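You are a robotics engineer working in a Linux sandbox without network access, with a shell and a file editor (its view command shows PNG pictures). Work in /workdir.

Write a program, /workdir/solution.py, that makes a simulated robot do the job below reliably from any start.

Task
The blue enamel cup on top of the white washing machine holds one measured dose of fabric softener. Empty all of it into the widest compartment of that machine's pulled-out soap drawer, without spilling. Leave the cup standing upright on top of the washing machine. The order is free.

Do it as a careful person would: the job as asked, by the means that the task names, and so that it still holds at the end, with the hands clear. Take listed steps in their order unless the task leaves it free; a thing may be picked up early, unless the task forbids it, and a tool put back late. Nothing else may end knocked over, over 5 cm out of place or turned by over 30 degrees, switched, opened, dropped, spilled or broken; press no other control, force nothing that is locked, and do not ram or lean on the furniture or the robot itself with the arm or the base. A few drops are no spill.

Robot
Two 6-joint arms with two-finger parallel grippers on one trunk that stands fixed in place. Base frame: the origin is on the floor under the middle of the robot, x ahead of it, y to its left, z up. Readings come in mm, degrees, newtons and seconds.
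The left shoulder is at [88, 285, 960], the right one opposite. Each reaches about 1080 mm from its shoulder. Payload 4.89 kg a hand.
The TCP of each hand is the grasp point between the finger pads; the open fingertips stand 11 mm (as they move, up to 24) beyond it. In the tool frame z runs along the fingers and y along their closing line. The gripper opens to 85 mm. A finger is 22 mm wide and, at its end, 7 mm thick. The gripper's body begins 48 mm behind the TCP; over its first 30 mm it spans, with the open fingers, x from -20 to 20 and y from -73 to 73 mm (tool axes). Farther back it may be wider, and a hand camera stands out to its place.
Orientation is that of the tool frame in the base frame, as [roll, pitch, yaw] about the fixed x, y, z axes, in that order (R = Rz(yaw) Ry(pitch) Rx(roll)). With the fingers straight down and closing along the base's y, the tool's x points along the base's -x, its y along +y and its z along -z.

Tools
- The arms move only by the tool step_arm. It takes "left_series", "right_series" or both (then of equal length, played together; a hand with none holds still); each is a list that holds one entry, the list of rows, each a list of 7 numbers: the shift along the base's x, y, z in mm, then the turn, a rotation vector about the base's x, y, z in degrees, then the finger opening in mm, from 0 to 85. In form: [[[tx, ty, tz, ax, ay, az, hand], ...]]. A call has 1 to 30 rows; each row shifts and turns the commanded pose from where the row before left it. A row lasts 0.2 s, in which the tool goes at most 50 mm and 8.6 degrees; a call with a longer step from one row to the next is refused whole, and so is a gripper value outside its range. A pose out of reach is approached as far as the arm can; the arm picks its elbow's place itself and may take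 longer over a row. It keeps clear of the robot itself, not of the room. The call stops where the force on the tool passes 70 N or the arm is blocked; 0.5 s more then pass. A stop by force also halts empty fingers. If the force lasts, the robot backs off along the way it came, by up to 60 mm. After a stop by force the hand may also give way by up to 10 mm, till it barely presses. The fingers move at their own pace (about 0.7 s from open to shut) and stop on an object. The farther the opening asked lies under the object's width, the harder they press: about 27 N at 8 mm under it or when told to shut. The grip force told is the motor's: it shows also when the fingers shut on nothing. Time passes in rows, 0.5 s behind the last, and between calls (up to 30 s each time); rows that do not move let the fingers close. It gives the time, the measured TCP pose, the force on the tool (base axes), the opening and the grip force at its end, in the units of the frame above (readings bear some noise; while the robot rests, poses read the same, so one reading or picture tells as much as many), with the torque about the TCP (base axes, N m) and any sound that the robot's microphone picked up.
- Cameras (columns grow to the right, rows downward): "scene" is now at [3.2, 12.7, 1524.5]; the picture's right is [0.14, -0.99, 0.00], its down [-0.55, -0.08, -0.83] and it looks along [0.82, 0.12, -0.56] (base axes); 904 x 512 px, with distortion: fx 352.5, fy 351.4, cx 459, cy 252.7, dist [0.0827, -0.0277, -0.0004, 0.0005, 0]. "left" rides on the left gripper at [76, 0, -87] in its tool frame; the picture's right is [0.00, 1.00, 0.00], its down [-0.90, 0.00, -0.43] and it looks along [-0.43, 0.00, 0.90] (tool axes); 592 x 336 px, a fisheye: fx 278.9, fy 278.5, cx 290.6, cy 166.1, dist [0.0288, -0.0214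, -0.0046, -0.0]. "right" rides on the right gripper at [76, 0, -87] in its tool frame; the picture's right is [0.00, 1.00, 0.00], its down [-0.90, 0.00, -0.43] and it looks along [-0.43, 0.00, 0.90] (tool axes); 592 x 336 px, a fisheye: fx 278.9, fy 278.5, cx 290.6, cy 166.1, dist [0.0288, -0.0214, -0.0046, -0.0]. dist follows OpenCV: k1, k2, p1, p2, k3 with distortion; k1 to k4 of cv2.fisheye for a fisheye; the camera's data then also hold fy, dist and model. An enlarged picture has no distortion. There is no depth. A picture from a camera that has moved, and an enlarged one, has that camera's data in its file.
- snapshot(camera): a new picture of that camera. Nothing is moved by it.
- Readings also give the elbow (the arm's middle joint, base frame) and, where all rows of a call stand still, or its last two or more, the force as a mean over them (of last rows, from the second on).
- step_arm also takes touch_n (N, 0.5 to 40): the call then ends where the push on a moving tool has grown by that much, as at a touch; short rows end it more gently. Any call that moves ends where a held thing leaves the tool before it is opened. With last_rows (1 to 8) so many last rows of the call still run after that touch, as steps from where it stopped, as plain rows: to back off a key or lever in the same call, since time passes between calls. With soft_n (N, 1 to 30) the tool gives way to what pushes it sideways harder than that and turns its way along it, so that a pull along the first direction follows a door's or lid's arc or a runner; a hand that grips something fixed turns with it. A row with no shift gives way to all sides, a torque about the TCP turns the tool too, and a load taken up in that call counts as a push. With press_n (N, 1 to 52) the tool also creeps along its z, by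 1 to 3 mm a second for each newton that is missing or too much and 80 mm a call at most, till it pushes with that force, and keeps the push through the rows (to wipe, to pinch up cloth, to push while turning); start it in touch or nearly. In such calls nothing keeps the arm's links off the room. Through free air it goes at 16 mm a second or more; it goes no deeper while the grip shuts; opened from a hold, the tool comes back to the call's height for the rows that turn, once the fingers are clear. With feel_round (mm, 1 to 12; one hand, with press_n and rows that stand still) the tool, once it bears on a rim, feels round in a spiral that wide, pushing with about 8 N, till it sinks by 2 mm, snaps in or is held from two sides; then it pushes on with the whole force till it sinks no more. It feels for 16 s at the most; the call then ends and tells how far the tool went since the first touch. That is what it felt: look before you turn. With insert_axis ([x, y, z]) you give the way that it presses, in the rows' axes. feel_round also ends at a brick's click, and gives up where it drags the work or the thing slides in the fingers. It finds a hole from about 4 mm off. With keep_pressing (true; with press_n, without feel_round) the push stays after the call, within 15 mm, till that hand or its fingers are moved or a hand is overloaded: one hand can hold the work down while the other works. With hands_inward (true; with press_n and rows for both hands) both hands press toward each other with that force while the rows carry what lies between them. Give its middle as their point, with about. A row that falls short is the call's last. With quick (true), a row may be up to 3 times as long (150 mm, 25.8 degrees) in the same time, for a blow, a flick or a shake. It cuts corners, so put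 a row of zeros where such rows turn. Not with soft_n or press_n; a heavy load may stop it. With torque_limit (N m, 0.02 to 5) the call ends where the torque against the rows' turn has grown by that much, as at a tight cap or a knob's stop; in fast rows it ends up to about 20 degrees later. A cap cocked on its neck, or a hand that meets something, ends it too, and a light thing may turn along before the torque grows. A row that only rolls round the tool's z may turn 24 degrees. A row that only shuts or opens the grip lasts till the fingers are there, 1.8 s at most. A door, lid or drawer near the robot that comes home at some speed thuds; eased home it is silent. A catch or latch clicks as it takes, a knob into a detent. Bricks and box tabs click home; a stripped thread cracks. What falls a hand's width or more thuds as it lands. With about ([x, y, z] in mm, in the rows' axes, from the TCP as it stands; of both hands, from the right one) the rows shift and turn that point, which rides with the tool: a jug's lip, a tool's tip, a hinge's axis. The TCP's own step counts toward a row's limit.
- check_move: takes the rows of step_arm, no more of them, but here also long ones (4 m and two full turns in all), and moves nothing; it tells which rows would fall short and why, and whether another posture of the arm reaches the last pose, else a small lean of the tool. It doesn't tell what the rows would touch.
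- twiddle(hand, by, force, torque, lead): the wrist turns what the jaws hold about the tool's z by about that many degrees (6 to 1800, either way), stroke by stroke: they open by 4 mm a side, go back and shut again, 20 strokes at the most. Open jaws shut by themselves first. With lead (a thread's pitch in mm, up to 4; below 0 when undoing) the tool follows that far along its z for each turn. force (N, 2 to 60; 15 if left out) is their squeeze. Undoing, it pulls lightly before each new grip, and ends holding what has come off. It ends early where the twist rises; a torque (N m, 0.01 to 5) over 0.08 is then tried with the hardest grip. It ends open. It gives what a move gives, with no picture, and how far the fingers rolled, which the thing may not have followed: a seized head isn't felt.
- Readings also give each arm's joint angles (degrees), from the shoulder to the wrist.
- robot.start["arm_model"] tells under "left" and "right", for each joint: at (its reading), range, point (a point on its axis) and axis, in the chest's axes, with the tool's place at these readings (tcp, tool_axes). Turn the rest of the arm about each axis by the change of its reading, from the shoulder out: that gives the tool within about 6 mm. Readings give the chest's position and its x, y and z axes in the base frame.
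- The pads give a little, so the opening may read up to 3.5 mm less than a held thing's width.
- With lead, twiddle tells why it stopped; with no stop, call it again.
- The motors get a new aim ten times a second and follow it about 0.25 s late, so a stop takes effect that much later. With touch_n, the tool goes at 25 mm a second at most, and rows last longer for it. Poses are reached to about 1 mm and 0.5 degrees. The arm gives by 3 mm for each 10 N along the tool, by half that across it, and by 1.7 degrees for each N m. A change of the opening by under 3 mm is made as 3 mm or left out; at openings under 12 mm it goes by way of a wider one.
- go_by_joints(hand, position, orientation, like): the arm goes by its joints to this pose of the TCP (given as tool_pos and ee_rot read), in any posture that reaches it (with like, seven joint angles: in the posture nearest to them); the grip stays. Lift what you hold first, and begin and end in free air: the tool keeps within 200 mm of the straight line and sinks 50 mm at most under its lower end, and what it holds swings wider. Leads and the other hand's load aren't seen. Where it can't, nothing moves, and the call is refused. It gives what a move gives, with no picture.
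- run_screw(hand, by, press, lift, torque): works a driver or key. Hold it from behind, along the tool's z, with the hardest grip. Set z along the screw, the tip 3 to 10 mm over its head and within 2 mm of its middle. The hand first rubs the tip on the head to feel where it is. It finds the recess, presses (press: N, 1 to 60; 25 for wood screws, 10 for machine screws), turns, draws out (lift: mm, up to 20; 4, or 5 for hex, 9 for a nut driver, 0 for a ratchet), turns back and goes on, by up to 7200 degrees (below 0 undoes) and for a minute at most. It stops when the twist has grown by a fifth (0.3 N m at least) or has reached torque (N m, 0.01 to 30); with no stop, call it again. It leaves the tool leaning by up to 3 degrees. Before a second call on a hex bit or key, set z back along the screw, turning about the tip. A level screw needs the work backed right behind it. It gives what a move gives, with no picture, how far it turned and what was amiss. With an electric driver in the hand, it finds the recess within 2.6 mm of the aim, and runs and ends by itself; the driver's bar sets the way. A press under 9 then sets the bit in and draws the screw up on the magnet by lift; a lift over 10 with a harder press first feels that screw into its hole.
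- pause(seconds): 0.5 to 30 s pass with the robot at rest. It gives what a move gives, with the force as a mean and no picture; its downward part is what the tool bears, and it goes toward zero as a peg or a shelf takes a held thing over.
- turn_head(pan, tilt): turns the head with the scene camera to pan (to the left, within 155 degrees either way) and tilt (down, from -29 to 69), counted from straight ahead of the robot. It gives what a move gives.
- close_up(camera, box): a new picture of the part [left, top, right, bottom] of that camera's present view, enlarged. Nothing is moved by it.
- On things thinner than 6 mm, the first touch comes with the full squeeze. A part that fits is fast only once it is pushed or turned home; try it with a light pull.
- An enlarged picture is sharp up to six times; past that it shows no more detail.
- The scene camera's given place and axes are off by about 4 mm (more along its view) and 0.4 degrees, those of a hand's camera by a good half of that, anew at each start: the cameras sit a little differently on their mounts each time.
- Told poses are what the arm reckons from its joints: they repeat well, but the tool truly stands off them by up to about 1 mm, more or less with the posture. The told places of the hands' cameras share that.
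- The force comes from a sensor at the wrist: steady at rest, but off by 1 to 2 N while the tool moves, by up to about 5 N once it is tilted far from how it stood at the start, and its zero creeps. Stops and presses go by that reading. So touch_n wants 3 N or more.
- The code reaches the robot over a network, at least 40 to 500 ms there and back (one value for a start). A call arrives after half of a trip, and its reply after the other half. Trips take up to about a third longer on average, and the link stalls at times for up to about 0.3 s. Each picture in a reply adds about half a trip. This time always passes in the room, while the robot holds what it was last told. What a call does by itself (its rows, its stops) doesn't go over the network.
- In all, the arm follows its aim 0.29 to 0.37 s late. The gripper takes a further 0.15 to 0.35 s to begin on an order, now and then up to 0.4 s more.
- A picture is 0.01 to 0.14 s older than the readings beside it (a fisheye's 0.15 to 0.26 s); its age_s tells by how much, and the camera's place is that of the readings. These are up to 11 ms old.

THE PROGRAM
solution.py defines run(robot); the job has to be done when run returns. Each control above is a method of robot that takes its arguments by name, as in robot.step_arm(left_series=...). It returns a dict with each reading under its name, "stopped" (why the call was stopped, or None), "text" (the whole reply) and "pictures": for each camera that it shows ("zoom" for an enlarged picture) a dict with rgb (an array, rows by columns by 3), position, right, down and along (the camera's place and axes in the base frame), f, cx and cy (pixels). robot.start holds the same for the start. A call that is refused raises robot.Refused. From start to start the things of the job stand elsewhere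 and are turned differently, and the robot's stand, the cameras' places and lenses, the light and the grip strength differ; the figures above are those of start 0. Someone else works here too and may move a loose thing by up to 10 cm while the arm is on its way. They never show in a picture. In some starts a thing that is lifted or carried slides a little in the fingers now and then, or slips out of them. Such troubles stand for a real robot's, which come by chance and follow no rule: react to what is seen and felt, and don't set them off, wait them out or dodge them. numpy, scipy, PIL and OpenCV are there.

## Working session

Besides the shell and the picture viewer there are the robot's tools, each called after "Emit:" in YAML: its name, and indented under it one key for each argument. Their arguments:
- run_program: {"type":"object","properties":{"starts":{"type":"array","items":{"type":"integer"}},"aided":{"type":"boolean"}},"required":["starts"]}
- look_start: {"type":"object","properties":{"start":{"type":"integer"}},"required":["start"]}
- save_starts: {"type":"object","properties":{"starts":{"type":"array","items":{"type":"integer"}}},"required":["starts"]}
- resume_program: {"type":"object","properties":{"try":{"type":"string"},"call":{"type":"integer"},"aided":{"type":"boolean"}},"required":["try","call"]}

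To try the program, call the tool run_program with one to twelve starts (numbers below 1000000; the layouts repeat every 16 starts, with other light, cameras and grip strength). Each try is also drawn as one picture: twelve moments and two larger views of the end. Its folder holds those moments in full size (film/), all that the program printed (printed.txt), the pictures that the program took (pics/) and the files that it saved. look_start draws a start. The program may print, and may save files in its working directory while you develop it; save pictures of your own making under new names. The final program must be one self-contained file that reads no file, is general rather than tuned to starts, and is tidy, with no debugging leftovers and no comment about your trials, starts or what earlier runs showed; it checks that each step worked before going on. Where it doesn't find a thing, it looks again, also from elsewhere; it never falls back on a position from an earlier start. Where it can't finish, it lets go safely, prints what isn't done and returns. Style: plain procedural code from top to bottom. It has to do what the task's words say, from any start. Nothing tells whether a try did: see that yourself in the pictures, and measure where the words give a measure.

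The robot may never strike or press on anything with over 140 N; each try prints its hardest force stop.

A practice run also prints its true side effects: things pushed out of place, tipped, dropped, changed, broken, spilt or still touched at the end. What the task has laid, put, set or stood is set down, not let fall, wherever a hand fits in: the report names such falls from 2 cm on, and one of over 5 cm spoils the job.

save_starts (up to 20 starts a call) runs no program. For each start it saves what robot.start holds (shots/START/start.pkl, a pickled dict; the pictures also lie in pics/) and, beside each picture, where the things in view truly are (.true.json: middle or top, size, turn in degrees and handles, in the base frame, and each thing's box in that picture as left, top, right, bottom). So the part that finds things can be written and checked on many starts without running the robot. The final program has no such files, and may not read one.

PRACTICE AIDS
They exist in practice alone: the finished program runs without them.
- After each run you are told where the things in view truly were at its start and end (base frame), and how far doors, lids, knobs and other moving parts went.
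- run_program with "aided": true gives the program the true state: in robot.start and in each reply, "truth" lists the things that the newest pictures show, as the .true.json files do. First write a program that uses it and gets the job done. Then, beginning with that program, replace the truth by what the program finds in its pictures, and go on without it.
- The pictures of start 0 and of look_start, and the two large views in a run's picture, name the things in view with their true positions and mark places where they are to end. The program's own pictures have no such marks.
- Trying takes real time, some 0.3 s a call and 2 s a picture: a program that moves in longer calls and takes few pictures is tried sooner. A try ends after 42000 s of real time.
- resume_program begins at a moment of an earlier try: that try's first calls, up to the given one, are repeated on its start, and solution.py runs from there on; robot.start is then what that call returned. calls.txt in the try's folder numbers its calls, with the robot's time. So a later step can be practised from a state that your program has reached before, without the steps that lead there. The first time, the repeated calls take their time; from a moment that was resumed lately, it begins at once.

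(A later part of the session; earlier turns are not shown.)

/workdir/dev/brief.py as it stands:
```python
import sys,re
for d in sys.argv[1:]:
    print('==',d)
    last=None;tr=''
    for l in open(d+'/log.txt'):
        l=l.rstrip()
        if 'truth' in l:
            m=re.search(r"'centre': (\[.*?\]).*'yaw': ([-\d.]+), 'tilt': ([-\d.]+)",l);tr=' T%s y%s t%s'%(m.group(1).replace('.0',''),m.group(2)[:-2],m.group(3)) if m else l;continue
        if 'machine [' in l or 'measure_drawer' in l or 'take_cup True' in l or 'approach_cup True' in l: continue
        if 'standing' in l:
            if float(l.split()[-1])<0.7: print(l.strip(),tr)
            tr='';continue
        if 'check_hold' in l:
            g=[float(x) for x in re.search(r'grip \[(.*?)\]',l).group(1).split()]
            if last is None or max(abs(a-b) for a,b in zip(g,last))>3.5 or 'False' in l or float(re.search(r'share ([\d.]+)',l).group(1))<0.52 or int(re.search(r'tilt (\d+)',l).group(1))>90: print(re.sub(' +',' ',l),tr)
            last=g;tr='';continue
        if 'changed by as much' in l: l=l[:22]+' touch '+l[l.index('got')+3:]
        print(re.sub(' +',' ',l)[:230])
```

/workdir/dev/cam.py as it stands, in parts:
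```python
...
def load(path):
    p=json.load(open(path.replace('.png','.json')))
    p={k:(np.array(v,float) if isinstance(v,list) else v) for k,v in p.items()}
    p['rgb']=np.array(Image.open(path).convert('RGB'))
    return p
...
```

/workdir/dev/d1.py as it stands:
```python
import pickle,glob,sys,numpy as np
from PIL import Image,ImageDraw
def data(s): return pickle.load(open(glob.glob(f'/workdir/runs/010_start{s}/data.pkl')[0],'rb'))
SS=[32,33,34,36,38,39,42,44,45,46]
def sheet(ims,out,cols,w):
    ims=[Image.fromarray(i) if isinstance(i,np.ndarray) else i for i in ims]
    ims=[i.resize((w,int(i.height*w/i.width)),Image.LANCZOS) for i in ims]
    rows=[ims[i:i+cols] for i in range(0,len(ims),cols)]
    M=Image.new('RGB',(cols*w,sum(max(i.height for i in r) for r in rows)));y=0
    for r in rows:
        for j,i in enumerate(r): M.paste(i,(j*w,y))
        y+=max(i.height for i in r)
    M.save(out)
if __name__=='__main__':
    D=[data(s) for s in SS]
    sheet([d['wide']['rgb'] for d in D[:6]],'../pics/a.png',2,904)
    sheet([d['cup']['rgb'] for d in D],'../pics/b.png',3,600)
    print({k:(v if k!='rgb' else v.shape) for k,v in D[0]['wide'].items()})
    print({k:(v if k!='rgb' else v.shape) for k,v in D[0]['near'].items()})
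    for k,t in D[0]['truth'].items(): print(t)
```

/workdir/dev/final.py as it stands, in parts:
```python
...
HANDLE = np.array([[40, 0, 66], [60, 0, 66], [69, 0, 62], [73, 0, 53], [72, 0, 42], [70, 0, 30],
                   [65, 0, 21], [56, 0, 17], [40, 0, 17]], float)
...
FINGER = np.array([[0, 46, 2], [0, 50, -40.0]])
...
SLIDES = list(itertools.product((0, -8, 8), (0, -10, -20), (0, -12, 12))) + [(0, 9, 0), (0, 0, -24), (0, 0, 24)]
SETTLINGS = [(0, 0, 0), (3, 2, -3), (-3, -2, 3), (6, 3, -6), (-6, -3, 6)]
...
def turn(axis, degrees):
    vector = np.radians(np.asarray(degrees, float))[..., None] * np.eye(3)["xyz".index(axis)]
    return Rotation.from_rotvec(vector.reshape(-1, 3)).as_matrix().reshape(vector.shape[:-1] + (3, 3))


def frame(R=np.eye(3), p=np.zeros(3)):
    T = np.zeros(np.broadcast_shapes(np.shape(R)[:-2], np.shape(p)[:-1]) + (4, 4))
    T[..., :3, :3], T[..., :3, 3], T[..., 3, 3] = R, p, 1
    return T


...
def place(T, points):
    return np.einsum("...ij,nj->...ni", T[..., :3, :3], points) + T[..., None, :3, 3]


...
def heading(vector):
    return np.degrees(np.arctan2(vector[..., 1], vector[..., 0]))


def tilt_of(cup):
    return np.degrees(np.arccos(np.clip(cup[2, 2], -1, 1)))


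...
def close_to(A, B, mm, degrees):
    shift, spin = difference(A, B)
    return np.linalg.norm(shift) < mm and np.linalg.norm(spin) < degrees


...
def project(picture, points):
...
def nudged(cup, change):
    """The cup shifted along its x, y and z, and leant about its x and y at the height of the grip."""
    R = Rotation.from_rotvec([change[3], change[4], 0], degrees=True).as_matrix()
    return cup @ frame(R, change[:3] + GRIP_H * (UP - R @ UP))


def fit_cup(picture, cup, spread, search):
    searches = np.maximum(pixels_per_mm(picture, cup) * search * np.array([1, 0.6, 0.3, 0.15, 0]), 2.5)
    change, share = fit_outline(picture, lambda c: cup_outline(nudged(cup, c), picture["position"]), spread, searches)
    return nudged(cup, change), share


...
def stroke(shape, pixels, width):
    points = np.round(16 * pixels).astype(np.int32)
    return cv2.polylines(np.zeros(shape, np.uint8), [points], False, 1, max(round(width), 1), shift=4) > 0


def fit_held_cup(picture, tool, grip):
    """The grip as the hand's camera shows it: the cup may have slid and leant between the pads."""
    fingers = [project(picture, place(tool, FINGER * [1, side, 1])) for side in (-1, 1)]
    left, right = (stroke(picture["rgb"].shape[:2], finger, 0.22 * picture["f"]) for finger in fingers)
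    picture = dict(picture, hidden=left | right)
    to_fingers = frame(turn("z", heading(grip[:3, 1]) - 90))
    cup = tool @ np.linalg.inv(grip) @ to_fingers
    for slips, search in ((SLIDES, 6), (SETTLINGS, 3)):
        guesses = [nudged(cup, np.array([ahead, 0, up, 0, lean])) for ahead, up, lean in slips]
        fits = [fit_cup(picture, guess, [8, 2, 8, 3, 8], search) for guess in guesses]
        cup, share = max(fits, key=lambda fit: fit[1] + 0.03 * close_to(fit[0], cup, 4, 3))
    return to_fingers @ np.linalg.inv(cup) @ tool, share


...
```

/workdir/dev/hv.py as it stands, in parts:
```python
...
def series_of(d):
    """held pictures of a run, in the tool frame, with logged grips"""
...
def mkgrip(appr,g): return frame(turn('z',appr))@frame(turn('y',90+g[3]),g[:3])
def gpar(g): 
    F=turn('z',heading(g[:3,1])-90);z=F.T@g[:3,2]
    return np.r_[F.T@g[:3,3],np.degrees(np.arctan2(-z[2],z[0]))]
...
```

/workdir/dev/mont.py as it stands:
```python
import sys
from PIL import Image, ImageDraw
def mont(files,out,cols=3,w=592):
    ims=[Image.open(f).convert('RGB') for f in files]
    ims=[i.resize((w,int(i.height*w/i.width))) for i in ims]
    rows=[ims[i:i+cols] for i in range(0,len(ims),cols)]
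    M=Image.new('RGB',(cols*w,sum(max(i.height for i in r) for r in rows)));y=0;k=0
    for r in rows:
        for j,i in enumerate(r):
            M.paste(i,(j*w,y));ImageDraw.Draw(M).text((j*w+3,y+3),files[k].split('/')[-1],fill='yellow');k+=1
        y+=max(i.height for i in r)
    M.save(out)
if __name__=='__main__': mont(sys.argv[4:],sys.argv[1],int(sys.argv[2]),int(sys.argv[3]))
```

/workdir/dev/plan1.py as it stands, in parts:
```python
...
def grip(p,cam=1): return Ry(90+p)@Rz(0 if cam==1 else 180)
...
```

View /workdir/pics/m.png

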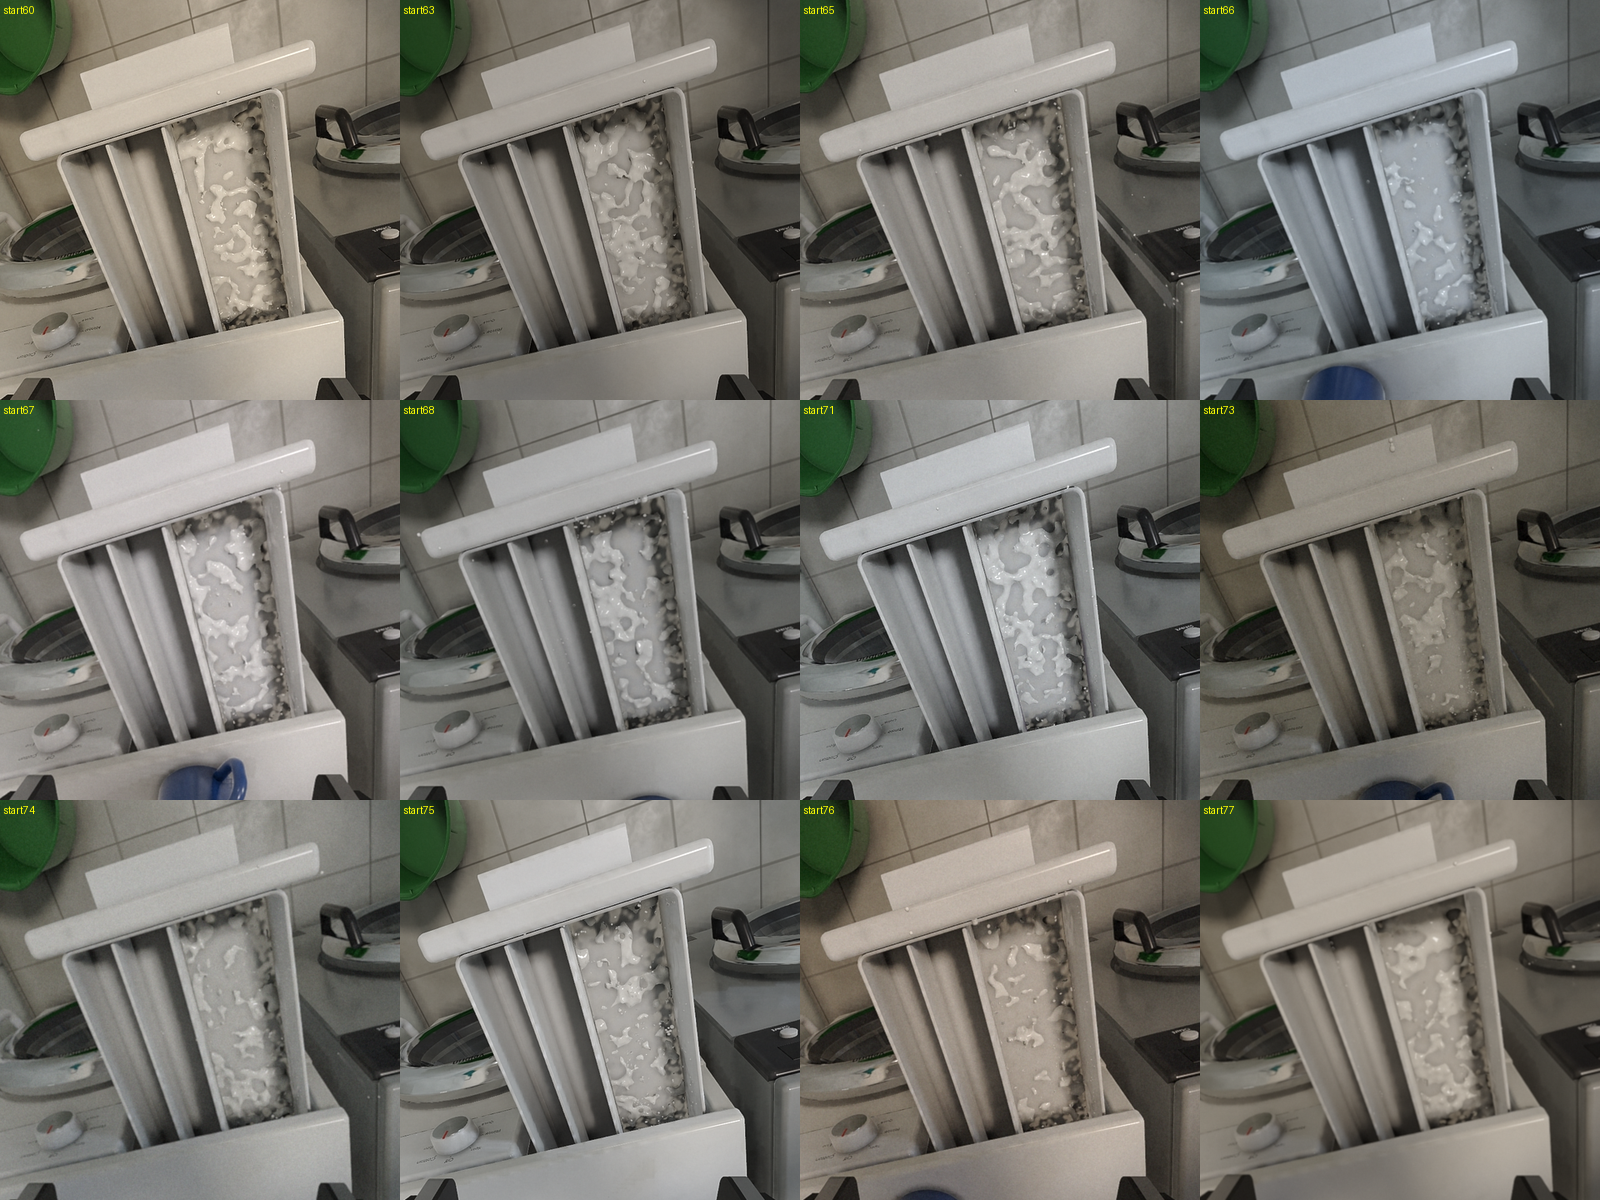

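```bash
cd /workdir; python dev/brief.py runs/015_start74; cat dev/held_view.py; ls runs/015_start74/pics | head -80
```

```text
== runs/015_start74
 roughness 4.6
 24.4 find_cup [997.5 -30.8] 150 86 bottle [1113.3 161.2 850. ]
 24.4 choose_plan left appr -170 [-170. -20. 0. 16.]
 49.6 check_hold True open 81.2 32.1 grip [-3.2 -4. 65.3 36.1] share 0.54 tilt 6 foot [1001.2 -28.9 847.2]  T[988, -25, 890] y149 t0
 52.5 pour_out False
 52.5 bring_back True
 56.9 move left FALSE touch [-0.1 0. -5.3] [-0. -0.1 -0. ] [0.0, -0.8, -2.3] []
 56.9 put_down [0.0, -0.8, -2.3]
 69.7 find_cup [1000.7 -36.1] 147 129 bottle [1113.3 161.2 850. ]
 69.7 choose_plan left appr -165 [-165. -20. 0. 16.]
 93.7 check_hold True open 81.2 32.7 grip [-1.3 1.4 65.5 42.1] share 0.54 tilt 1 foot [1007.8 -39.7 849.1]  T[991, -29, 890] y147 t0
 110.0 check_hold True open 81.2 32.8 grip [-1.8 -0.2 65.5 41.7] share 0.44 tilt 42 foot [750.7 76.3 880.6]  T[743, 66, 924] y5 t42
 118.2 check_hold True open 81.2 32.9 grip [-1.1 -0.5 65.7 41. ] share 0.56 tilt 111 foot [731.2 65.9 902. ]  T[694, 43, 906] y-117 t110
 127.1 check_hold True open 81.2 33.1 grip [-2.5 0. 65.8 41.8] share 0.50 tilt 2 foot [710.2 55.8 869.8]  T[730, 61, 910] y10 t1
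 127.1 pour_out True
 134.0 bring_back True
 138.5 move left FALSE touch [-0.4 0.2 -6.9] [-0.2 -0.1 0.1] [-0.1, -0.4, -1.6] []
 138.5 put_down [-0.1, -0.4, -1.6]
 roughness 21.3
 148.4 softener_arrived True
import sys,glob
from mont import mont
d=sys.argv[1];fs=sorted(glob.glob(d+'/pics/*_'+sys.argv[2]+'.png'))[int(sys.argv[3]):int(sys.argv[4])]
mont(fs,'/workdir/pics/m.png',3,592)
000_left.json
000_left.png
000_right.json
000_right.png
000_scene.json
000_scene.png
005_scene.json
005_scene.png
006_zoom.json
006_zoom.png
009_left.json
009_left.png
010_zoom.json
010_zoom.png
014_scene.json
014_scene.png
015_zoom.json
015_zoom.png
016_zoom.json
016_zoom.png
021_left.json
021_left.png
023_left.json
023_left.png
026_left.json
026_left.png
028_left.json
028_left.png
031_left.json
031_left.png
033_left.json
033_left.png
040_scene.json
040_scene.png
041_zoom.json
041_zoom.png
042_zoom.json
042_zoom.png
047_left.json
047_left.png
049_left.json
049_left.png
052_left.json
052_left.png
054_left.json
054_left.png
057_left.json
057_left.png
059_left.json
059_left.png
062_left.json
062_left.png
064_left.json
064_left.png
067_left.json
067_left.png
071_left.json
071_left.png
074_left.json
074_left.png
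076_left.json
076_left.png
080_left.json
080_left.png
082_left.json
082_left.png
084_zoom.json
084_zoom.png
```

```bash
cd /workdir/dev; python held_view.py ../runs/015_start74 left 2 14; cat hv4.py | head -60; cat ../runs/015_start74/log.txt | head -40
```

```text
from hv import *
import pickle,time
D=pickle.load(open('/tmp/held.pkl','rb'))
np.set_printoptions(precision=1,suppress=True,linewidth=200)
for k in (sys.argv[1:] or D):
    g=mkgrip(D[k][0]['appr'],[0,0,63,42]);print(k)
    for e in D[k]:
        if abs(e['logged'][2]-63)<1.5 and gpar(g)[2]>75: g=mkgrip(e['appr'],[0,0,63,42])
        t=time.process_time()
        g,s=fit_held_cup(e['pic'],e['tool'],g);t=time.process_time()-t
        g0,s0=fit_held_cup(e['pic'],e['tool'],mkgrip(e['appr'],[0,0,63,42]))
        c=e['tool']@np.linalg.inv(g)
        print('  ',e['name'][-3:],gpar(g),'%.2f'%s,gpar(g0),'%.2f'%s0,'tilt %.0f z %.1f'%(tilt_of(c),c[2,3]),'%.2fs'%t)
         machine [777.4  91.2] -42.0 score 0.50
         truth {'centre': [988.0, -24.0, 890.0], 'yaw': 149.0, 'tilt': 0, 'foot_top_z': [850.0, 930.0]}
         machine [784.5  86.9] -45.0 score 0.76
         roughness 4.6
  14.6 measure_drawer [-86.  -2.] {'left': array([-2.5, -2.9, -1.2]), 'right': array([0., 0., 0.])}
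         standing [997.5 -30.8] share 0.81
  24.4 find_cup [997.5 -30.8] 150 86 bottle [1113.3  161.2  850. ]
  24.4 choose_plan left appr -170 [-170.  -20.    0.   16.]
         truth {'centre': [988.0, -24.0, 890.0], 'yaw': 149.0, 'tilt': 0, 'foot_top_z': [850.0, 930.0]}
         standing [1004.6  -34.2] share 0.96
  40.0 approach_cup True [1109.7  157.7  850. ]
         truth {'centre': [988.0, -24.0, 890.0], 'yaw': 149.0, 'tilt': 0, 'foot_top_z': [850.0, 930.0]}
         standing [1003.5  -33.3] share 0.94
         truth {'centre': [988.0, -24.0, 890.0], 'yaw': 149.0, 'tilt': 0, 'foot_top_z': [850.0, 930.0]}
         truth {'centre': [988.0, -25.0, 890.0], 'yaw': 149.0, 'tilt': 0, 'foot_top_z': [850.0, 930.0]}
  49.6 check_hold True open 81.2 32.1 grip [-3.2 -4.  65.3 36.1] share 0.54 tilt 6 foot [1001.2  -28.9  847.2]
  49.6 take_cup True
         truth {'centre': [987.0, -28.0, 911.0], 'yaw': 149.0, 'tilt': 6, 'foot_top_z': [864.0, 957.0]}
  52.5 check_hold True open 81.2 32.8 grip [-5.8 -4.8 65.5 33.3] share 0.54 tilt 3 foot [1003.3  -33.5  869. ]
  52.5 pour_out False
  52.5 bring_back True
  56.9 move left FALSE stopped in row 11 (left hand): the force on the tool changed by as much as was asked; the commanded pose now lies on the row's line, as far along as the tool got [-0.1  0.  -5.3] [-0.  -0.1 -0. ] [0.0, -0.8, -2.3] []
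         truth {'centre': [987.0, -28.0, 891.0], 'yaw': 149.0, 'tilt': 5, 'foot_top_z': [845.0, 938.0]}
  56.9 check_hold True open 81.2 33.1 grip [-4.8 -4.9 65.3 33.9] share 0.58 tilt 3 foot [1003.   -33.5  849.6]
  56.9 put_down [0.0, -0.8, -2.3]
         standing [1000.7  -36.1] share 0.83
  69.7 find_cup [1000.7  -36.1] 147 129 bottle [1113.3  161.2  850. ]
  69.7 choose_plan left appr -165 [-165.  -20.    0.   16.]
         truth {'centre': [991.0, -29.0, 890.0], 'yaw': 147.0, 'tilt': 0, 'foot_top_z': [850.0, 930.0]}
         standing [1007.1  -39.5] share 0.95
  84.4 approach_cup True [1109.7  157.7  850. ]
         truth {'centre': [991.0, -29.0, 890.0], 'yaw': 147.0, 'tilt': 0, 'foot_top_z': [850.0, 930.0]}
         standing [1006.9  -39. ] share 0.85
         truth {'centre': [991.0, -29.0, 890.0], 'yaw': 147.0, 'tilt': 0, 'foot_top_z': [850.0, 930.0]}
         truth {'centre': [991.0, -29.0, 890.0], 'yaw': 147.0, 'tilt': 0, 'foot_top_z': [850.0, 930.0]}
  93.7 check_hold True open 81.2 32.7 grip [-1.3  1.4 65.5 42.1] share 0.54 tilt 1 foot [1007.8  -39.7  849.1]
  93.7 take_cup True
         truth {'centre': [991.0, -28.0, 910.0], 'yaw': 147.0, 'tilt': 1, 'foot_top_z': [870.0, 951.0]}
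  96.5 check_hold True open 81.2 32.8 grip [-1.6  1.1 65.6 41.9] share 0.53 tilt 0 foot [1007.9  -38.7  869.5]
         truth {'centre': [990.0, -28.0, 911.0], 'yaw': 147.0, 'tilt': 1, 'foot_top_z': [870.0, 952.0]}
```

View /workdir/pics/m.png

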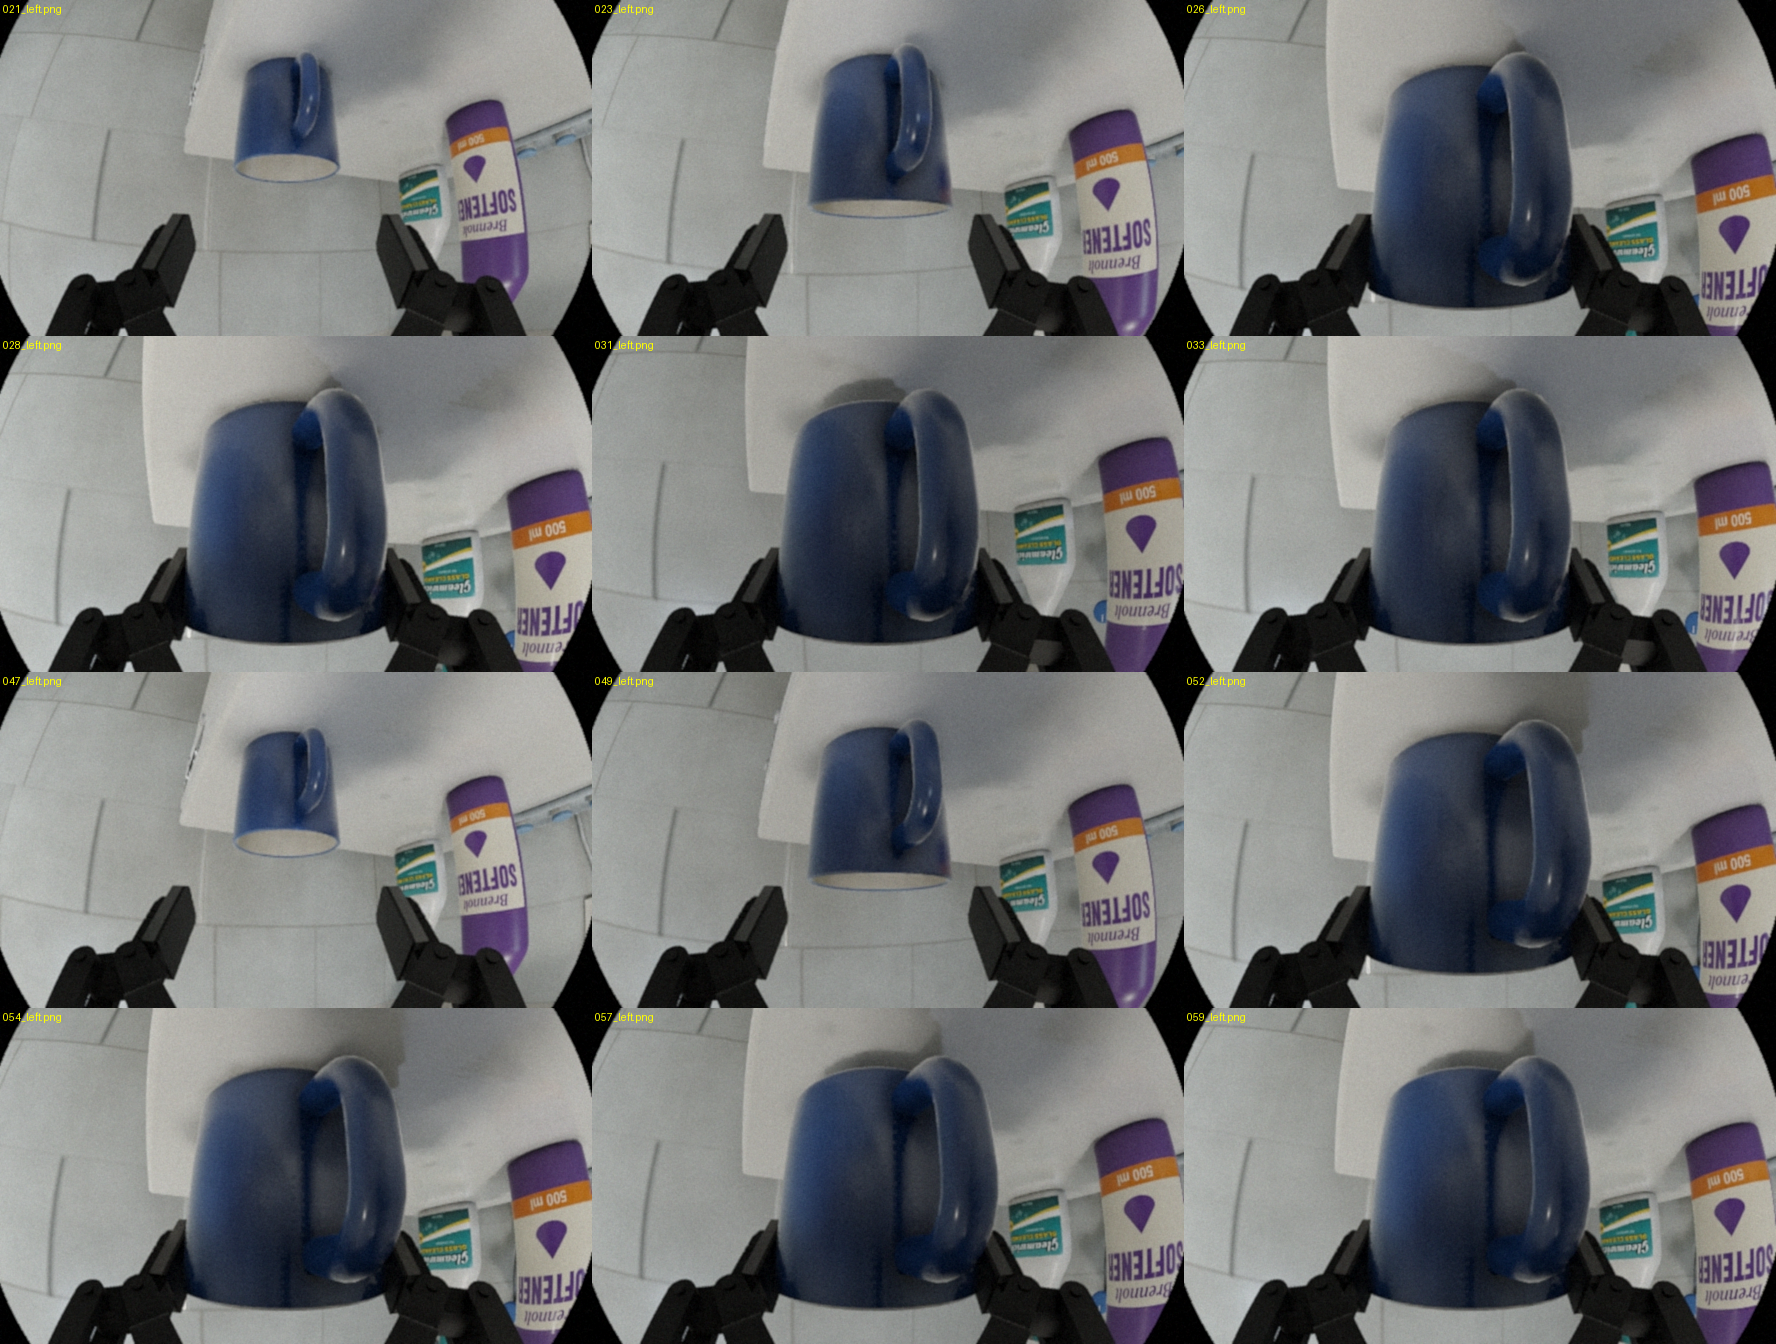

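```bash
cd /workdir/dev; cat hv.py; cat wrap.py; cat brief.py; ls
```

```text
import glob,json,re,sys
from final import *
from PIL import Image,ImageDraw
from d1 import sheet
def pic(f):
    j=json.load(open(f[:-4]+'.json'));p={k:(np.array(v) if isinstance(v,list) else v) for k,v in j.items()}
    p['rgb']=np.array(Image.open(f).convert('RGB'));return p
def campose(p): return frame(np.stack([p['right'],p['down'],p['along']],1),p['position'])
_T0=frame(Rotation.from_euler('xyz',[-180,0,-180],degrees=True).as_matrix(),[430.3,359.4,1167.2])
MOUNT=np.linalg.inv(_T0)@campose(pic('/workdir/start0/pics/000_left.png'))
def series_of(d):
    """held pictures of a run, in the tool frame, with logged grips"""
    log=open(d+'/log.txt').read()
    out=[]
    hand=re.findall(r'choose_plan (\w+) appr (-?\d+)',log)
    fs=sorted(glob.glob(f'{d}/pics/*_{hand[0][0]}.png'))
    ps=[pic(f) for f in fs]
    # calibrate by the open pads
    offs=[]
    for p in ps:
        T=campose(p)@np.linalg.inv(MOUNT)
        o,sh=fit_outline(p,lambda c:pad_outline(T@frame(p=c)),[5,5,5],[24,16,10,6,4,2.5])
        offs.append((o,sh))
    times=[float(l.split()[1]) for l in open(d+'/calls.txt') if 'snapshot' in l]
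    allp=[f for f in sorted(glob.glob(d+'/pics/*.png')) if 'zoom' not in f and '/000_' not in f]
    off=np.zeros(3);appr=None
    ev=[(float(l.split()[0]),l) for l in log.split('\n') if re.match(r'\s*\d+\.\d ',l)]
    first=min(tt for tt,l in ev if 'check_hold' in l)
    for f,p,(o,sh) in zip(fs,ps,offs):
        if f not in allp: continue
        t=times[allp.index(f)]
        if sh>0.8 and t<first-3.2: off=o
        T=campose(p)@np.linalg.inv(MOUNT)
        L=[l for tt,l in ev if 'check_hold' in l and -0.05<=t-tt<0.75]
        if not L: continue
        appr=[float(re.search(r'appr (-?\d+)',l).group(1)) for tt,l in ev if 'choose_plan' in l and tt<t][-1]
        g=np.array(re.search(r'grip \[(.*?)\]',L[0]).group(1).split(),float)
        out.append(dict(name=d.split('start')[1]+'/'+f.split('/')[-1][:3],pic=dict(p,position=p['position']-T[:3,:3]@off),tool=T,appr=appr,logged=g,t=t))
    return out
def mkgrip(appr,g): return frame(turn('z',appr))@frame(turn('y',90+g[3]),g[:3])
def gpar(g): 
    F=turn('z',heading(g[:3,1])-90);z=F.T@g[:3,2]
    return np.r_[F.T@g[:3,3],np.degrees(np.arctan2(-z[2],z[0]))]
def overlay(e,cup,text=''):
    p=e['pic'];k=2;im=Image.fromarray(p['rgb']).resize((592*k,336*k),Image.BICUBIC);dr=ImageDraw.Draw(im)
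    ring=turn('z',np.arange(0,360,6))[:,:,0]
    for P,c in ((cup_outline(cup,p['position']).reshape(-1,3),'red'),(place(cup,CUP_R*ring+CUP_H*UP),'yellow'),(place(cup,HANDLE),'lime')):
        for x,y in (project(p,P)+0.5)*k: dr.ellipse((x-1.5,y-1.5,x+1.5,y+1.5),fill=c)
    im=im.crop((260,60,900,672));ImageDraw.Draw(im).text((3,3),e['name']+' '+text,fill='red');return im
if __name__=='__main__':
    import pickle
    D={d.split('start')[1]:series_of(d) for r in sys.argv[1:] for d in sorted(glob.glob(f'/workdir/runs/{r}_start*'))}
    pickle.dump(D,open('/tmp/held.pkl','wb'));print({k:len(v) for k,v in D.items()})
    E=D['65'];sheet([overlay(e,e['tool']@np.linalg.inv(mkgrip(e['appr'],e['logged'])),str(e['logged'])) for e in [E[i] for i in (0,4,6,7,8,10)]],'../pics/m.png',3,600)


# ---- development wrapper
LOG = []
np.set_printoptions(precision=1, suppress=True, linewidth=200)
def _log(state, *a):
    LOG.append("%6.1f " % state["readings"]["t"] + " ".join(str(x) for x in a))
    open("log.txt", "w").write("\n".join(LOG) + "\n")
def _wrap(name, note):
    f = globals()[name]
    def g(robot, state, *a, **k):
        r = f(robot, state, *a, **k)
        n = note(state, r, a, k)
        if n is not None: _log(state, name, *n)
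        return r
    globals()[name] = g
def _g(g): return np.array([g[:2,3]@(turn('z',heading(g[:3,1])-90)[:2,0]),g[:2,3]@(turn('z',heading(g[:3,1])-90)[:2,1]),g[2,3],np.degrees(np.arcsin(-g[2,2]))])
SH = {}
for _n in ("fit_held_cup", "fit_standing_cup", "floor_roughness", "match_machine"):
    def _mk(n, f):
        def g(*a, **k):
            r = f(*a, **k); SH[n] = r
            if n == "fit_standing_cup": LOG.append("         standing %s share %.2f" % (r[0][:2, 3], r[1]))
            if n == "floor_roughness": LOG.append("         roughness %.1f" % (1000 * r))
            if n == "match_machine": LOG.append("         machine %s %.1f score %.2f" % (r[0][:2, 3], heading(r[0][:3, 0]), r[1]))
            return r
        return g
    globals()[_n] = _mk(_n, globals()[_n])
_wrap("move", lambda s, r, a, k: None if r else (a[0], "FALSE", s["readings"]["stopped"], *difference(tool_pose(s, a[0]), a[1][-1]), s["readings"][a[0] + "_force"], [l[:150] for l in s["readings"]["text"].split("\n") if "reach" in l or "sound" in l]))
_wrap("travel", lambda s, r, a, k: None if r else (a[0], "FALSE"))
_wrap("measure_drawer", lambda s, r, a, k: (s["compartment"], s["camera offset"]))
_wrap("find_cup", lambda s, r, a, k: (r[0][:2, 3], YAWS[r[1].argmax()], round(r[1].max()), "bottle", s.get("bottle")))
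_wrap("choose_plan", lambda s, r, a, k: (r[0], "appr %.0f" % heading(r[1][:3, 2]), r[2]))
_wrap("approach_cup", lambda s, r, a, k: (r is not None, s.get("bottle")))
_wrap("take_cup", lambda s, r, a, k: (r,))
_wrap("check_hold", lambda s, r, a, k: (r, "open", s["readings"][s["hand"] + "_opening"], s["readings"][s["hand"] + "_grip_force"], "grip", _g(s["grip"]), "share %.2f" % SH.get("fit_held_cup", [0, 0])[1], "tilt %.0f" % tilt_of(held_cup(s)), "foot", held_cup(s)[:3, 3]))
_wrap("bring_back", lambda s, r, a, k: (s["firm"],))
_wrap("pour_out", lambda s, r, a, k: (r,))
_wrap("put_down", lambda s, r, a, k: (s["readings"][s["hand"] + "_force"],))
_wrap("softener_arrived", lambda s, r, a, k: (r,))
_do_job = do_job
def do_job(robot, state):
    class Spy:
        Refused = robot.Refused
        def __getattr__(self, n):
            f = getattr(robot, n)
            if n == "snapshot":
                def h(**k):
                    r = f(**k)
                    T = r.get("truth")
                    if T:
                        c = [t for t in (T.values() if isinstance(T, dict) else T) if "cup" in str(t.get("name"))]
                        if c and k["camera"] != "scene": LOG.append("         truth " + str({a: b for a, b in c[0].items() if a not in ("name", "size", "box", "handles")})[:150])
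                    return r
                return h
            if n != "check_move": return f
            def g(**k):
                r = f(**k)
                if "every row is in reach" not in r["text"]: LOG.append("         check_move " + r["text"][:110].replace("\n", " | "))
                return r
            return g
    _do_job(Spy(), state)
    if PEEK:
        home = state["home"]
        poses = [frame(turn("z", y) @ turn("y", 90 + p), home[:3, 3] + 215 * UP + turn("z", y)[:, 0] * a) for p, a in ((80, 60), (72, 40), (65, 20), (58, 0), (52, -10)) for y in (0, -20, 20, -40, 40)]
        for hand, T in itertools.product(SIDE, poses):
            if arm_margin(state, hand, subdivided([tool_pose(state, hand), T], 30, 10)) > 15:
                park(robot, state, but=hand)
                if travel(robot, state, hand, T):
                    p = hand_view(robot, state, hand); zoom(robot, hand, p, home[:3, 3] + 40 * UP, 50); break
PEEK = False
import sys,re
for d in sys.argv[1:]:
    print('==',d)
    last=None;tr=''
    for l in open(d+'/log.txt'):
        l=l.rstrip()
        if 'truth' in l:
            m=re.search(r"'centre': (\[.*?\]).*'yaw': ([-\d.]+), 'tilt': ([-\d.]+)",l);tr=' T%s y%s t%s'%(m.group(1).replace('.0',''),m.group(2)[:-2],m.group(3)) if m else l;continue
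        if 'machine [' in l or 'measure_drawer' in l or 'take_cup True' in l or 'approach_cup True' in l: continue
        if 'standing' in l:
            if float(l.split()[-1])<0.7: print(l.strip(),tr)
            tr='';continue
        if 'check_hold' in l:
            g=[float(x) for x in re.search(r'grip \[(.*?)\]',l).group(1).split()]
            if last is None or max(abs(a-b) for a,b in zip(g,last))>3.5 or 'False' in l or float(re.search(r'share ([\d.]+)',l).group(1))<0.52 or int(re.search(r'tilt (\d+)',l).group(1))>90: print(re.sub(' +',' ',l),tr)
            last=g;tr='';continue
        if 'changed by as much' in l: l=l[:22]+' touch '+l[l.index('got')+3:]
        print(re.sub(' +',' ',l)[:230])
base_collect.py
brief.py
cam.py
collect_run.py
d1.py
d2.py
ends.py
final.py
final_v1.py
g1.py
held_view.py
hv.py
hv2.py
hv3.py
hv4.py
kin.py
m1.py
mk.sh
mont.py
p_plan.py
p_see.py
plan1.py
proto_run.py
self_run.py
splash_run.py
t_all.py
t_cup.py
t_drain.py
t_fing.py
t_head.py
t_held.py
t_logic.py
t_mach.py
t_plan.py
t_plan2.py
t_self.py
t_self2.py
t_shape.py
truth.py
v1.py
v2.py
v3.py
v4.py
v5.py
wrap.py
```

```bash
cd /workdir/dev; cp final.py final_v2.py; python hv.py 014 015 2>&1 | tail -3
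cat > hv5.py <<'E'
from hv import *
import pickle,time
D=pickle.load(open('/tmp/held.pkl','rb'))
np.set_printoptions(precision=1,suppress=True,linewidth=200)
def fit2(picture, tool, grip):
    shape=picture["rgb"].shape[:2]
    to_fingers = frame(turn("z", heading(grip[:3, 1]) - 90))
    cup = tool @ np.linalg.inv(grip) @ to_fingers
    hidden=np.zeros(shape,bool)
    for side in (-1,1): hidden|=stroke(shape,project(picture, place(tool, FINGER * [1, side, 1])),0.22 * picture["f"])
    hp=place(tool@np.linalg.inv(grip),HANDLE)
    h=hidden|stroke(shape,project(picture,hp),HW*picture["f"]/np.linalg.norm(hp-picture["position"],axis=1).min())
    picture = dict(picture, hidden=h)
    for slips, search in ((SLIDES, 6), (SETTLINGS, 3)):
        guesses = [nudged(cup, np.array([ahead, 0, up, 0, lean])) for ahead, up, lean in slips]
        fits = [fit_cup(picture, guess, [8, 2, 8, 3, 8], search) for guess in guesses]
        cup, share = max(fits, key=lambda fit: fit[1] + 0.03 * close_to(fit[0], cup, 4, 3))
    return to_fingers @ np.linalg.inv(cup) @ tool, share
HW=14
def roll(g):
    return np.degrees(np.arcsin(g[2,1]))
if __name__=='__main__':
  for k in (sys.argv[1:] or D):
    print(k,D[k][0]['appr'])
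    g=g2=mkgrip(D[k][0]['appr'],[0,0,63,42]);la=D[k][0]['appr']
    for e in D[k]:
        if (abs(e['logged'][2]-63)<3 and gpar(g)[2]>75) or e['appr']!=la: g=g2=mkgrip(e['appr'],[0,0,63,42])
        la=e['appr']
        g,s=fit_held_cup(e['pic'],e['tool'],g)
        g2,s2=fit2(e['pic'],e['tool'],g2)
        print('  ',e['name'][-3:],gpar(g),'%.1f'%roll(g),'%.2f'%s,'|',gpar(g2),'%.1f'%roll(g2),'%.2f'%s2)
E
python hv5.py 74 65 73 71
```

```text
    E=D['65'];sheet([overlay(e,e['tool']@np.linalg.inv(mkgrip(e['appr'],e['logged'])),str(e['logged'])) for e in [E[i] for i in (0,4,6,7,8,10)]],'../pics/m.png',3,600)
                                                                                                                  ~^^^
IndexError: list index out of range
74 -170.0
   028 [-6.  -4.3 66.4 33.1] 0.9 0.57 | [-1.2  1.1 63.6 42.1] -0.9 0.48
   031 [-6.8 -4.7 66.6 32.7] 1.2 0.56 | [-1.4  0.7 63.5 42.2] -0.3 0.50
   033 [-5.3 -4.6 66.3 33.9] 1.3 0.54 | [-1.2  0.7 63.7 41.7] -0.5 0.49
   054 [-0.7  1.  65.7 42. ] -0.6 0.54 | [-0.2  1.  65.4 42.6] -0.7 0.42
   057 [-1.1  1.1 65.7 41.9] -0.6 0.53 | [-1.1  1.1 65.6 41.9] -0.5 0.50
   059 [-1.1  1.  65.7 41.9] -0.4 0.54 | [-1.4  1.3 65.7 41.7] -0.7 0.50
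   062 [-1.   0.9 65.8 41.8] -1.1 0.50 | [-1.5  1.  66.  41.3] -1.2 0.46
   064 [-0.8  0.7 65.8 42. ] -0.4 0.42 | [-0.8  0.6 65.8 42. ] -0.3 0.40
   067 [-0.3  0.3 65.7 41.9] 0.5 0.52 | [-1.9  1.4 66.1 40. ] -0.7 0.45
   071 [-1.2  0.7 65.9 41.6] -1.1 0.49 | [-1.3  1.3 65.9 41.5] -1.6 0.45
   074 [-1.4  1.2 65.8 41.8] -0.6 0.56 | [-1.5  1.3 65.9 41.7] -0.7 0.50
   076 [-1.4  1.5 65.8 41.9] -1.0 0.56 | [-1.4  1.5 65.8 41.9] -1.0 0.51
65 165.0
   028 [-1.8 -0.1 63.7 40.6] -0.4 0.55 | [-1.9  0.6 63.8 40.2] -0.8 0.49
   030 [-3.  -0.6 63.9 41.3] -1.1 0.54 | [-0.7  0.4 64.4 41.2] -1.4 0.48
   033 [-1.3  0.3 64.2 41.6] -1.0 0.61 | [-2.3 -0.7 64.5 41. ] -0.5 0.49
   035 [ 0.5  0.5 63.3 44.1] -1.3 0.65 | [-1.1 -0.3 63.7 43.4] -0.8 0.45
   038 [-1.5  0.1 64.4 41.4] -0.7 0.67 | [-2.2 -0.6 64.4 41.3] -0.6 0.46
   041 [-1.7 -0.4 64.6 40.8] 0.5 0.66 | [-1.8 -1.  64.5 41. ] 0.7 0.48
   045 [ 0.4  0.5 63.1 47.6] -1.5 0.62 | [-4.6 -1.  65.3 42.2] 0.2 0.43
   048 [-1.9  0.3 81.9 48. ] -1.5 0.76 | [-3.  -0.2 82.4 47.2] -0.9 0.46
73 -155.0
   027 [-1.   0.9 63.4 40.7] -1.6 0.75 | [-1.1 -0.  63.5 40.4] -0.8 0.68
   030 [-0.4  0.8 63.2 41.7] -1.5 0.74 | [-0.4  0.8 63.1 41.8] -1.4 0.69
   032 [-0.2  0.7 63.1 41.9] -1.5 0.75 | [-0.2  0.6 63.1 41.9] -1.3 0.66
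   035 [-1.   0.8 63.5 40.8] -1.5 0.74 | [-0.6  0.6 63.3 41.4] -1.2 0.67
   038 [-1.1 -0.1 63.5 40.6] -0.6 0.67 | [-0.9 -0.3 63.5 41. ] -0.4 0.61
   041 [-0.2  0.3 63.3 41.4] -0.4 0.56 | [ 0.5  0.  62.9 42.2] 0.4 0.53
   046 [-1.   0.7 63.5 41. ] -1.2 0.74 | [-1.1  0.7 63.6 41. ] -1.1 0.68
   048 [-0.8  1.  63.4 41.5] -1.5 0.73 | [-0.5  0.8 63.3 41.7] -1.4 0.69
   051 [-0.9  0.8 63.5 40.8] -1.5 0.75 | [-0.9  0.8 63.5 40.7] -1.6 0.69
71 -155.0
   028 [-0.9  0.7 61.9 41.7] -0.8 0.74 | [-0.8  0.8 61.8 42. ] -0.8 0.66
   030 [-1.   0.9 61.8 41.8] -0.9 0.69 | [-1.   0.9 61.9 41.8] -0.8 0.66
   033 [-0.1  0.8 61.6 42.9] -0.5 0.68 | [-0.2  0.8 61.6 42.9] -0.5 0.62
   035 [-0.2  1.  61.9 43.3] 0.5 0.61 | [-0.9  0.6 62.4 42.2] 0.4 0.50
   038 [-1.   0.3 62.4 42.2] 0.7 0.62 | [-1.   0.2 62.4 42.2] 0.8 0.57
   041 [-1.9  0.1 62.8 40.2] 0.1 0.68 | [-1.8  0.1 62.8 40.4] 0.1 0.62
   045 [-0.9  0.1 62.4 42.6] 0.7 0.58 | [-0.9  0.  62.4 42.5] 0.6 0.52
   047 [-1.6 -0.5 62.7 41.2] 0.7 0.64 | [-2.  -0.8 62.9 40.5] 1.0 0.61
   050 [-2.1 -1.  62.8 40.7] 1.3 0.70 | [-2.5 -1.2 63.  39.7] 1.7 0.64
```

```bash
cd /workdir/dev; cat > hv6.py <<'E'
from hv import *
import pickle,time,os
np.set_printoptions(precision=1,suppress=True,linewidth=200)
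if not os.path.exists('/tmp/held15.pkl'):
    D={}
    for d in sorted(glob.glob('/workdir/runs/015_start*')):
        try: E=series_of(d)
        except Exception as x: print(d,x);continue
        L=open(d+'/log.txt').read().split('\n')
        tr={}
        for a,b in zip(L,L[1:]):
            if 'truth' in a and 'check_hold' in b: tr[float(b.split()[0])]=eval(a.split('truth')[1])
        for e in E:
            c=[v for t,v in tr.items() if -0.05<=e['t']-t<0.75]
            e['truth']=c[0] if c else None
        D[d.split('start')[1]]=E
    pickle.dump(D,open('/tmp/held15.pkl','wb'))
D=pickle.load(open('/tmp/held15.pkl','rb'))
def mk(hw,centre,sp):
  def fit2(picture, tool, grip):
    shape=picture["rgb"].shape[:2]
    to_fingers = frame(turn("z", heading(grip[:3, 1]) - 90))
    cup = tool @ np.linalg.inv(grip) @ to_fingers
    hidden=np.zeros(shape,bool)
    for side in (-1,1): hidden|=stroke(shape,project(picture, place(tool, FINGER * [1, side, 1])),0.22 * picture["f"])
    hp=place(tool@np.linalg.inv(grip),HANDLE)
    if hw: hidden|=stroke(shape,project(picture,hp),hw*picture["f"]/np.linalg.norm(hp-picture["position"],axis=1).min())
    picture = dict(picture, hidden=hidden)
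    for slips, search in ((SLIDES, 6), (SETTLINGS, 3)):
        if centre:
            off=(tool[:3,3]-cup[:3,3])@cup[:3,1]
            cup=cup@frame(p=[0,off,0])
        guesses = [nudged(cup, np.array([ahead, 0, up, 0, lean])) for ahead, up, lean in slips]
        fits = [fit_cup(picture, guess, [8, sp, 8, 3, 8], search) for guess in guesses]
        cup, share = max(fits, key=lambda fit: fit[1] + 0.03 * close_to(fit[0], cup, 4, 3))
    return to_fingers @ np.linalg.inv(cup) @ tool, share
  return fit2
V=[mk(0,0,2),mk(14,0,2),mk(0,1,0.5),mk(0,1,0.2),mk(11,1,0.5)]
if __name__=='__main__':
  err=[[] for v in V];sh=[[] for v in V]
  for k in (sys.argv[1:] or D):
    g=[mkgrip(D[k][0]['appr'],[0,0,63,42])]*len(V);la=D[k][0]['appr']
    for e in D[k]:
        if (abs(e['logged'][2]-63)<3 and gpar(g[0])[2]>75) or e['appr']!=la: g=[mkgrip(e['appr'],[0,0,63,42])]*len(V)
        la=e['appr'];out=[];bad=0
        for i,v in enumerate(V):
            g[i],s=v(e['pic'],e['tool'],g[i])
            t=tilt_of(e['tool']@np.linalg.inv(g[i]))
            out.append('%s %.2f t%.0f'%(gpar(g[i]),s,t));sh[i].append(s)
            if e['truth']:
                err[i].append(abs(t-e['truth']['tilt']));bad|=err[i][-1]>3.5
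        if bad: print(e['name'],e['truth']['tilt'],' | '.join(out),flush=True)
  for a,s in zip(err,sh): print(len(a),'mean %.2f p90 %.1f max %.1f'%(np.mean(a),np.percentile(a,90),max(a)),'share min %.2f p10 %.2f'%(min(s),np.percentile(s,10)))
E
time python hv6.py
```

```text
63/050 6 [-1.2  0.4 60.6 49.9] 0.70 t0 | [-1.5  0.4 60.8 49.6] 0.67 t0 | [ 2.3  0.1 59.7 55.4] 0.71 t6 | [-0.8  0.  60.5 50.1] 0.70 t1 | [-0.9  0.1 60.5 50. ] 0.67 t1
65/045 5 [ 0.4  0.5 63.1 47.6] 0.62 t7 | [-4.6 -1.  65.3 42.2] 0.43 t1 | [ 0.   0.1 63.3 47.3] 0.60 t6 | [-1.5  0.  64.  45.4] 0.60 t4 | [-0.5  0.1 63.5 46.9] 0.43 t6
74/028 0 [-6.  -4.3 66.4 33.1] 0.57 t9 | [-1.2  1.1 63.6 42.1] 0.48 t1 | [-1.1  0.1 63.8 41.8] 0.55 t1 | [-1.2  0.  63.8 41.8] 0.53 t1 | [-1.3  0.1 63.8 41.7] 0.50 t1
115 mean 1.05 p90 2.0 max 8.8 share min 0.42 p10 0.55
115 mean 0.98 p90 1.9 max 5.7 share min 0.40 p10 0.48
115 mean 0.75 p90 1.5 max 2.2 share min 0.45 p10 0.54
115 mean 0.80 p90 1.7 max 5.2 share min 0.45 p10 0.53
115 mean 0.76 p90 1.6 max 5.4 share min 0.41 p10 0.46
real	4m55.744s
user	4m48.946s
sys	0m0.533s
```

```bash
cd /workdir/dev; python - <<'E'
s=open('final.py').read()
old='''    for slips, search in ((SLIDES, 6), (SETTLINGS, 3)):
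        guesses = [nudged(cup, np.array([ahead, 0, up, 0, lean])) for ahead, up, lean in slips]
        fits = [fit_cup(picture, guess, [8, 2, 8, 3, 8], search) for guess in guesses]
'''
new='''    for slips, search in ((SLIDES, 6), (SETTLINGS, 3)):
        to_middle = (tool[:3, 3] - cup[:3, 3]) @ cup[:3, 1]
        guesses = [nudged(cup, np.array([ahead, to_middle, up, 0, lean])) for ahead, up, lean in slips]
        fits = [fit_cup(picture, guess, [8, 0.5, 8, 3, 8], search) for guess in guesses]
'''
if old in s:
    s=s.replace(old,new)
s=s.replace('''the cup may have slid and leant between the pads."""''','''the cup may have slid and leant, but stays midway between the pads."""''')
open('final.py','w').write(s)
E
grep -n "to_middle" final.py; awk 'length>120{print FILENAME": "FNR": "length}' final.py; python -m pyflakes final.py 2>&1 | head; diff final.py final_v2.py
```

```text
443:        to_middle = (tool[:3, 3] - cup[:3, 3]) @ cup[:3, 1]
444:        guesses = [nudged(cup, np.array([ahead, to_middle, up, 0, lean])) for ahead, up, lean in slips]
final.py: 522: 122
final.py: 537: 122
final.py: 572: 122
final.py: 730: 121
python3.13: No module named pyflakes
436c436
<     """The grip as the hand's camera shows it: the cup may have slid and leant, but stays midway between the pads."""
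---
>     """The grip as the hand's camera shows it: the cup may have slid and leant between the pads."""
443,445c443,444
<         to_middle = (tool[:3, 3] - cup[:3, 3]) @ cup[:3, 1]
<         guesses = [nudged(cup, np.array([ahead, to_middle, up, 0, lean])) for ahead, up, lean in slips]
<         fits = [fit_cup(picture, guess, [8, 0.5, 8, 3, 8], search) for guess in guesses]
---
>         guesses = [nudged(cup, np.array([ahead, 0, up, 0, lean])) for ahead, up, lean in slips]
>         fits = [fit_cup(picture, guess, [8, 2, 8, 3, 8], search) for guess in guesses]
```

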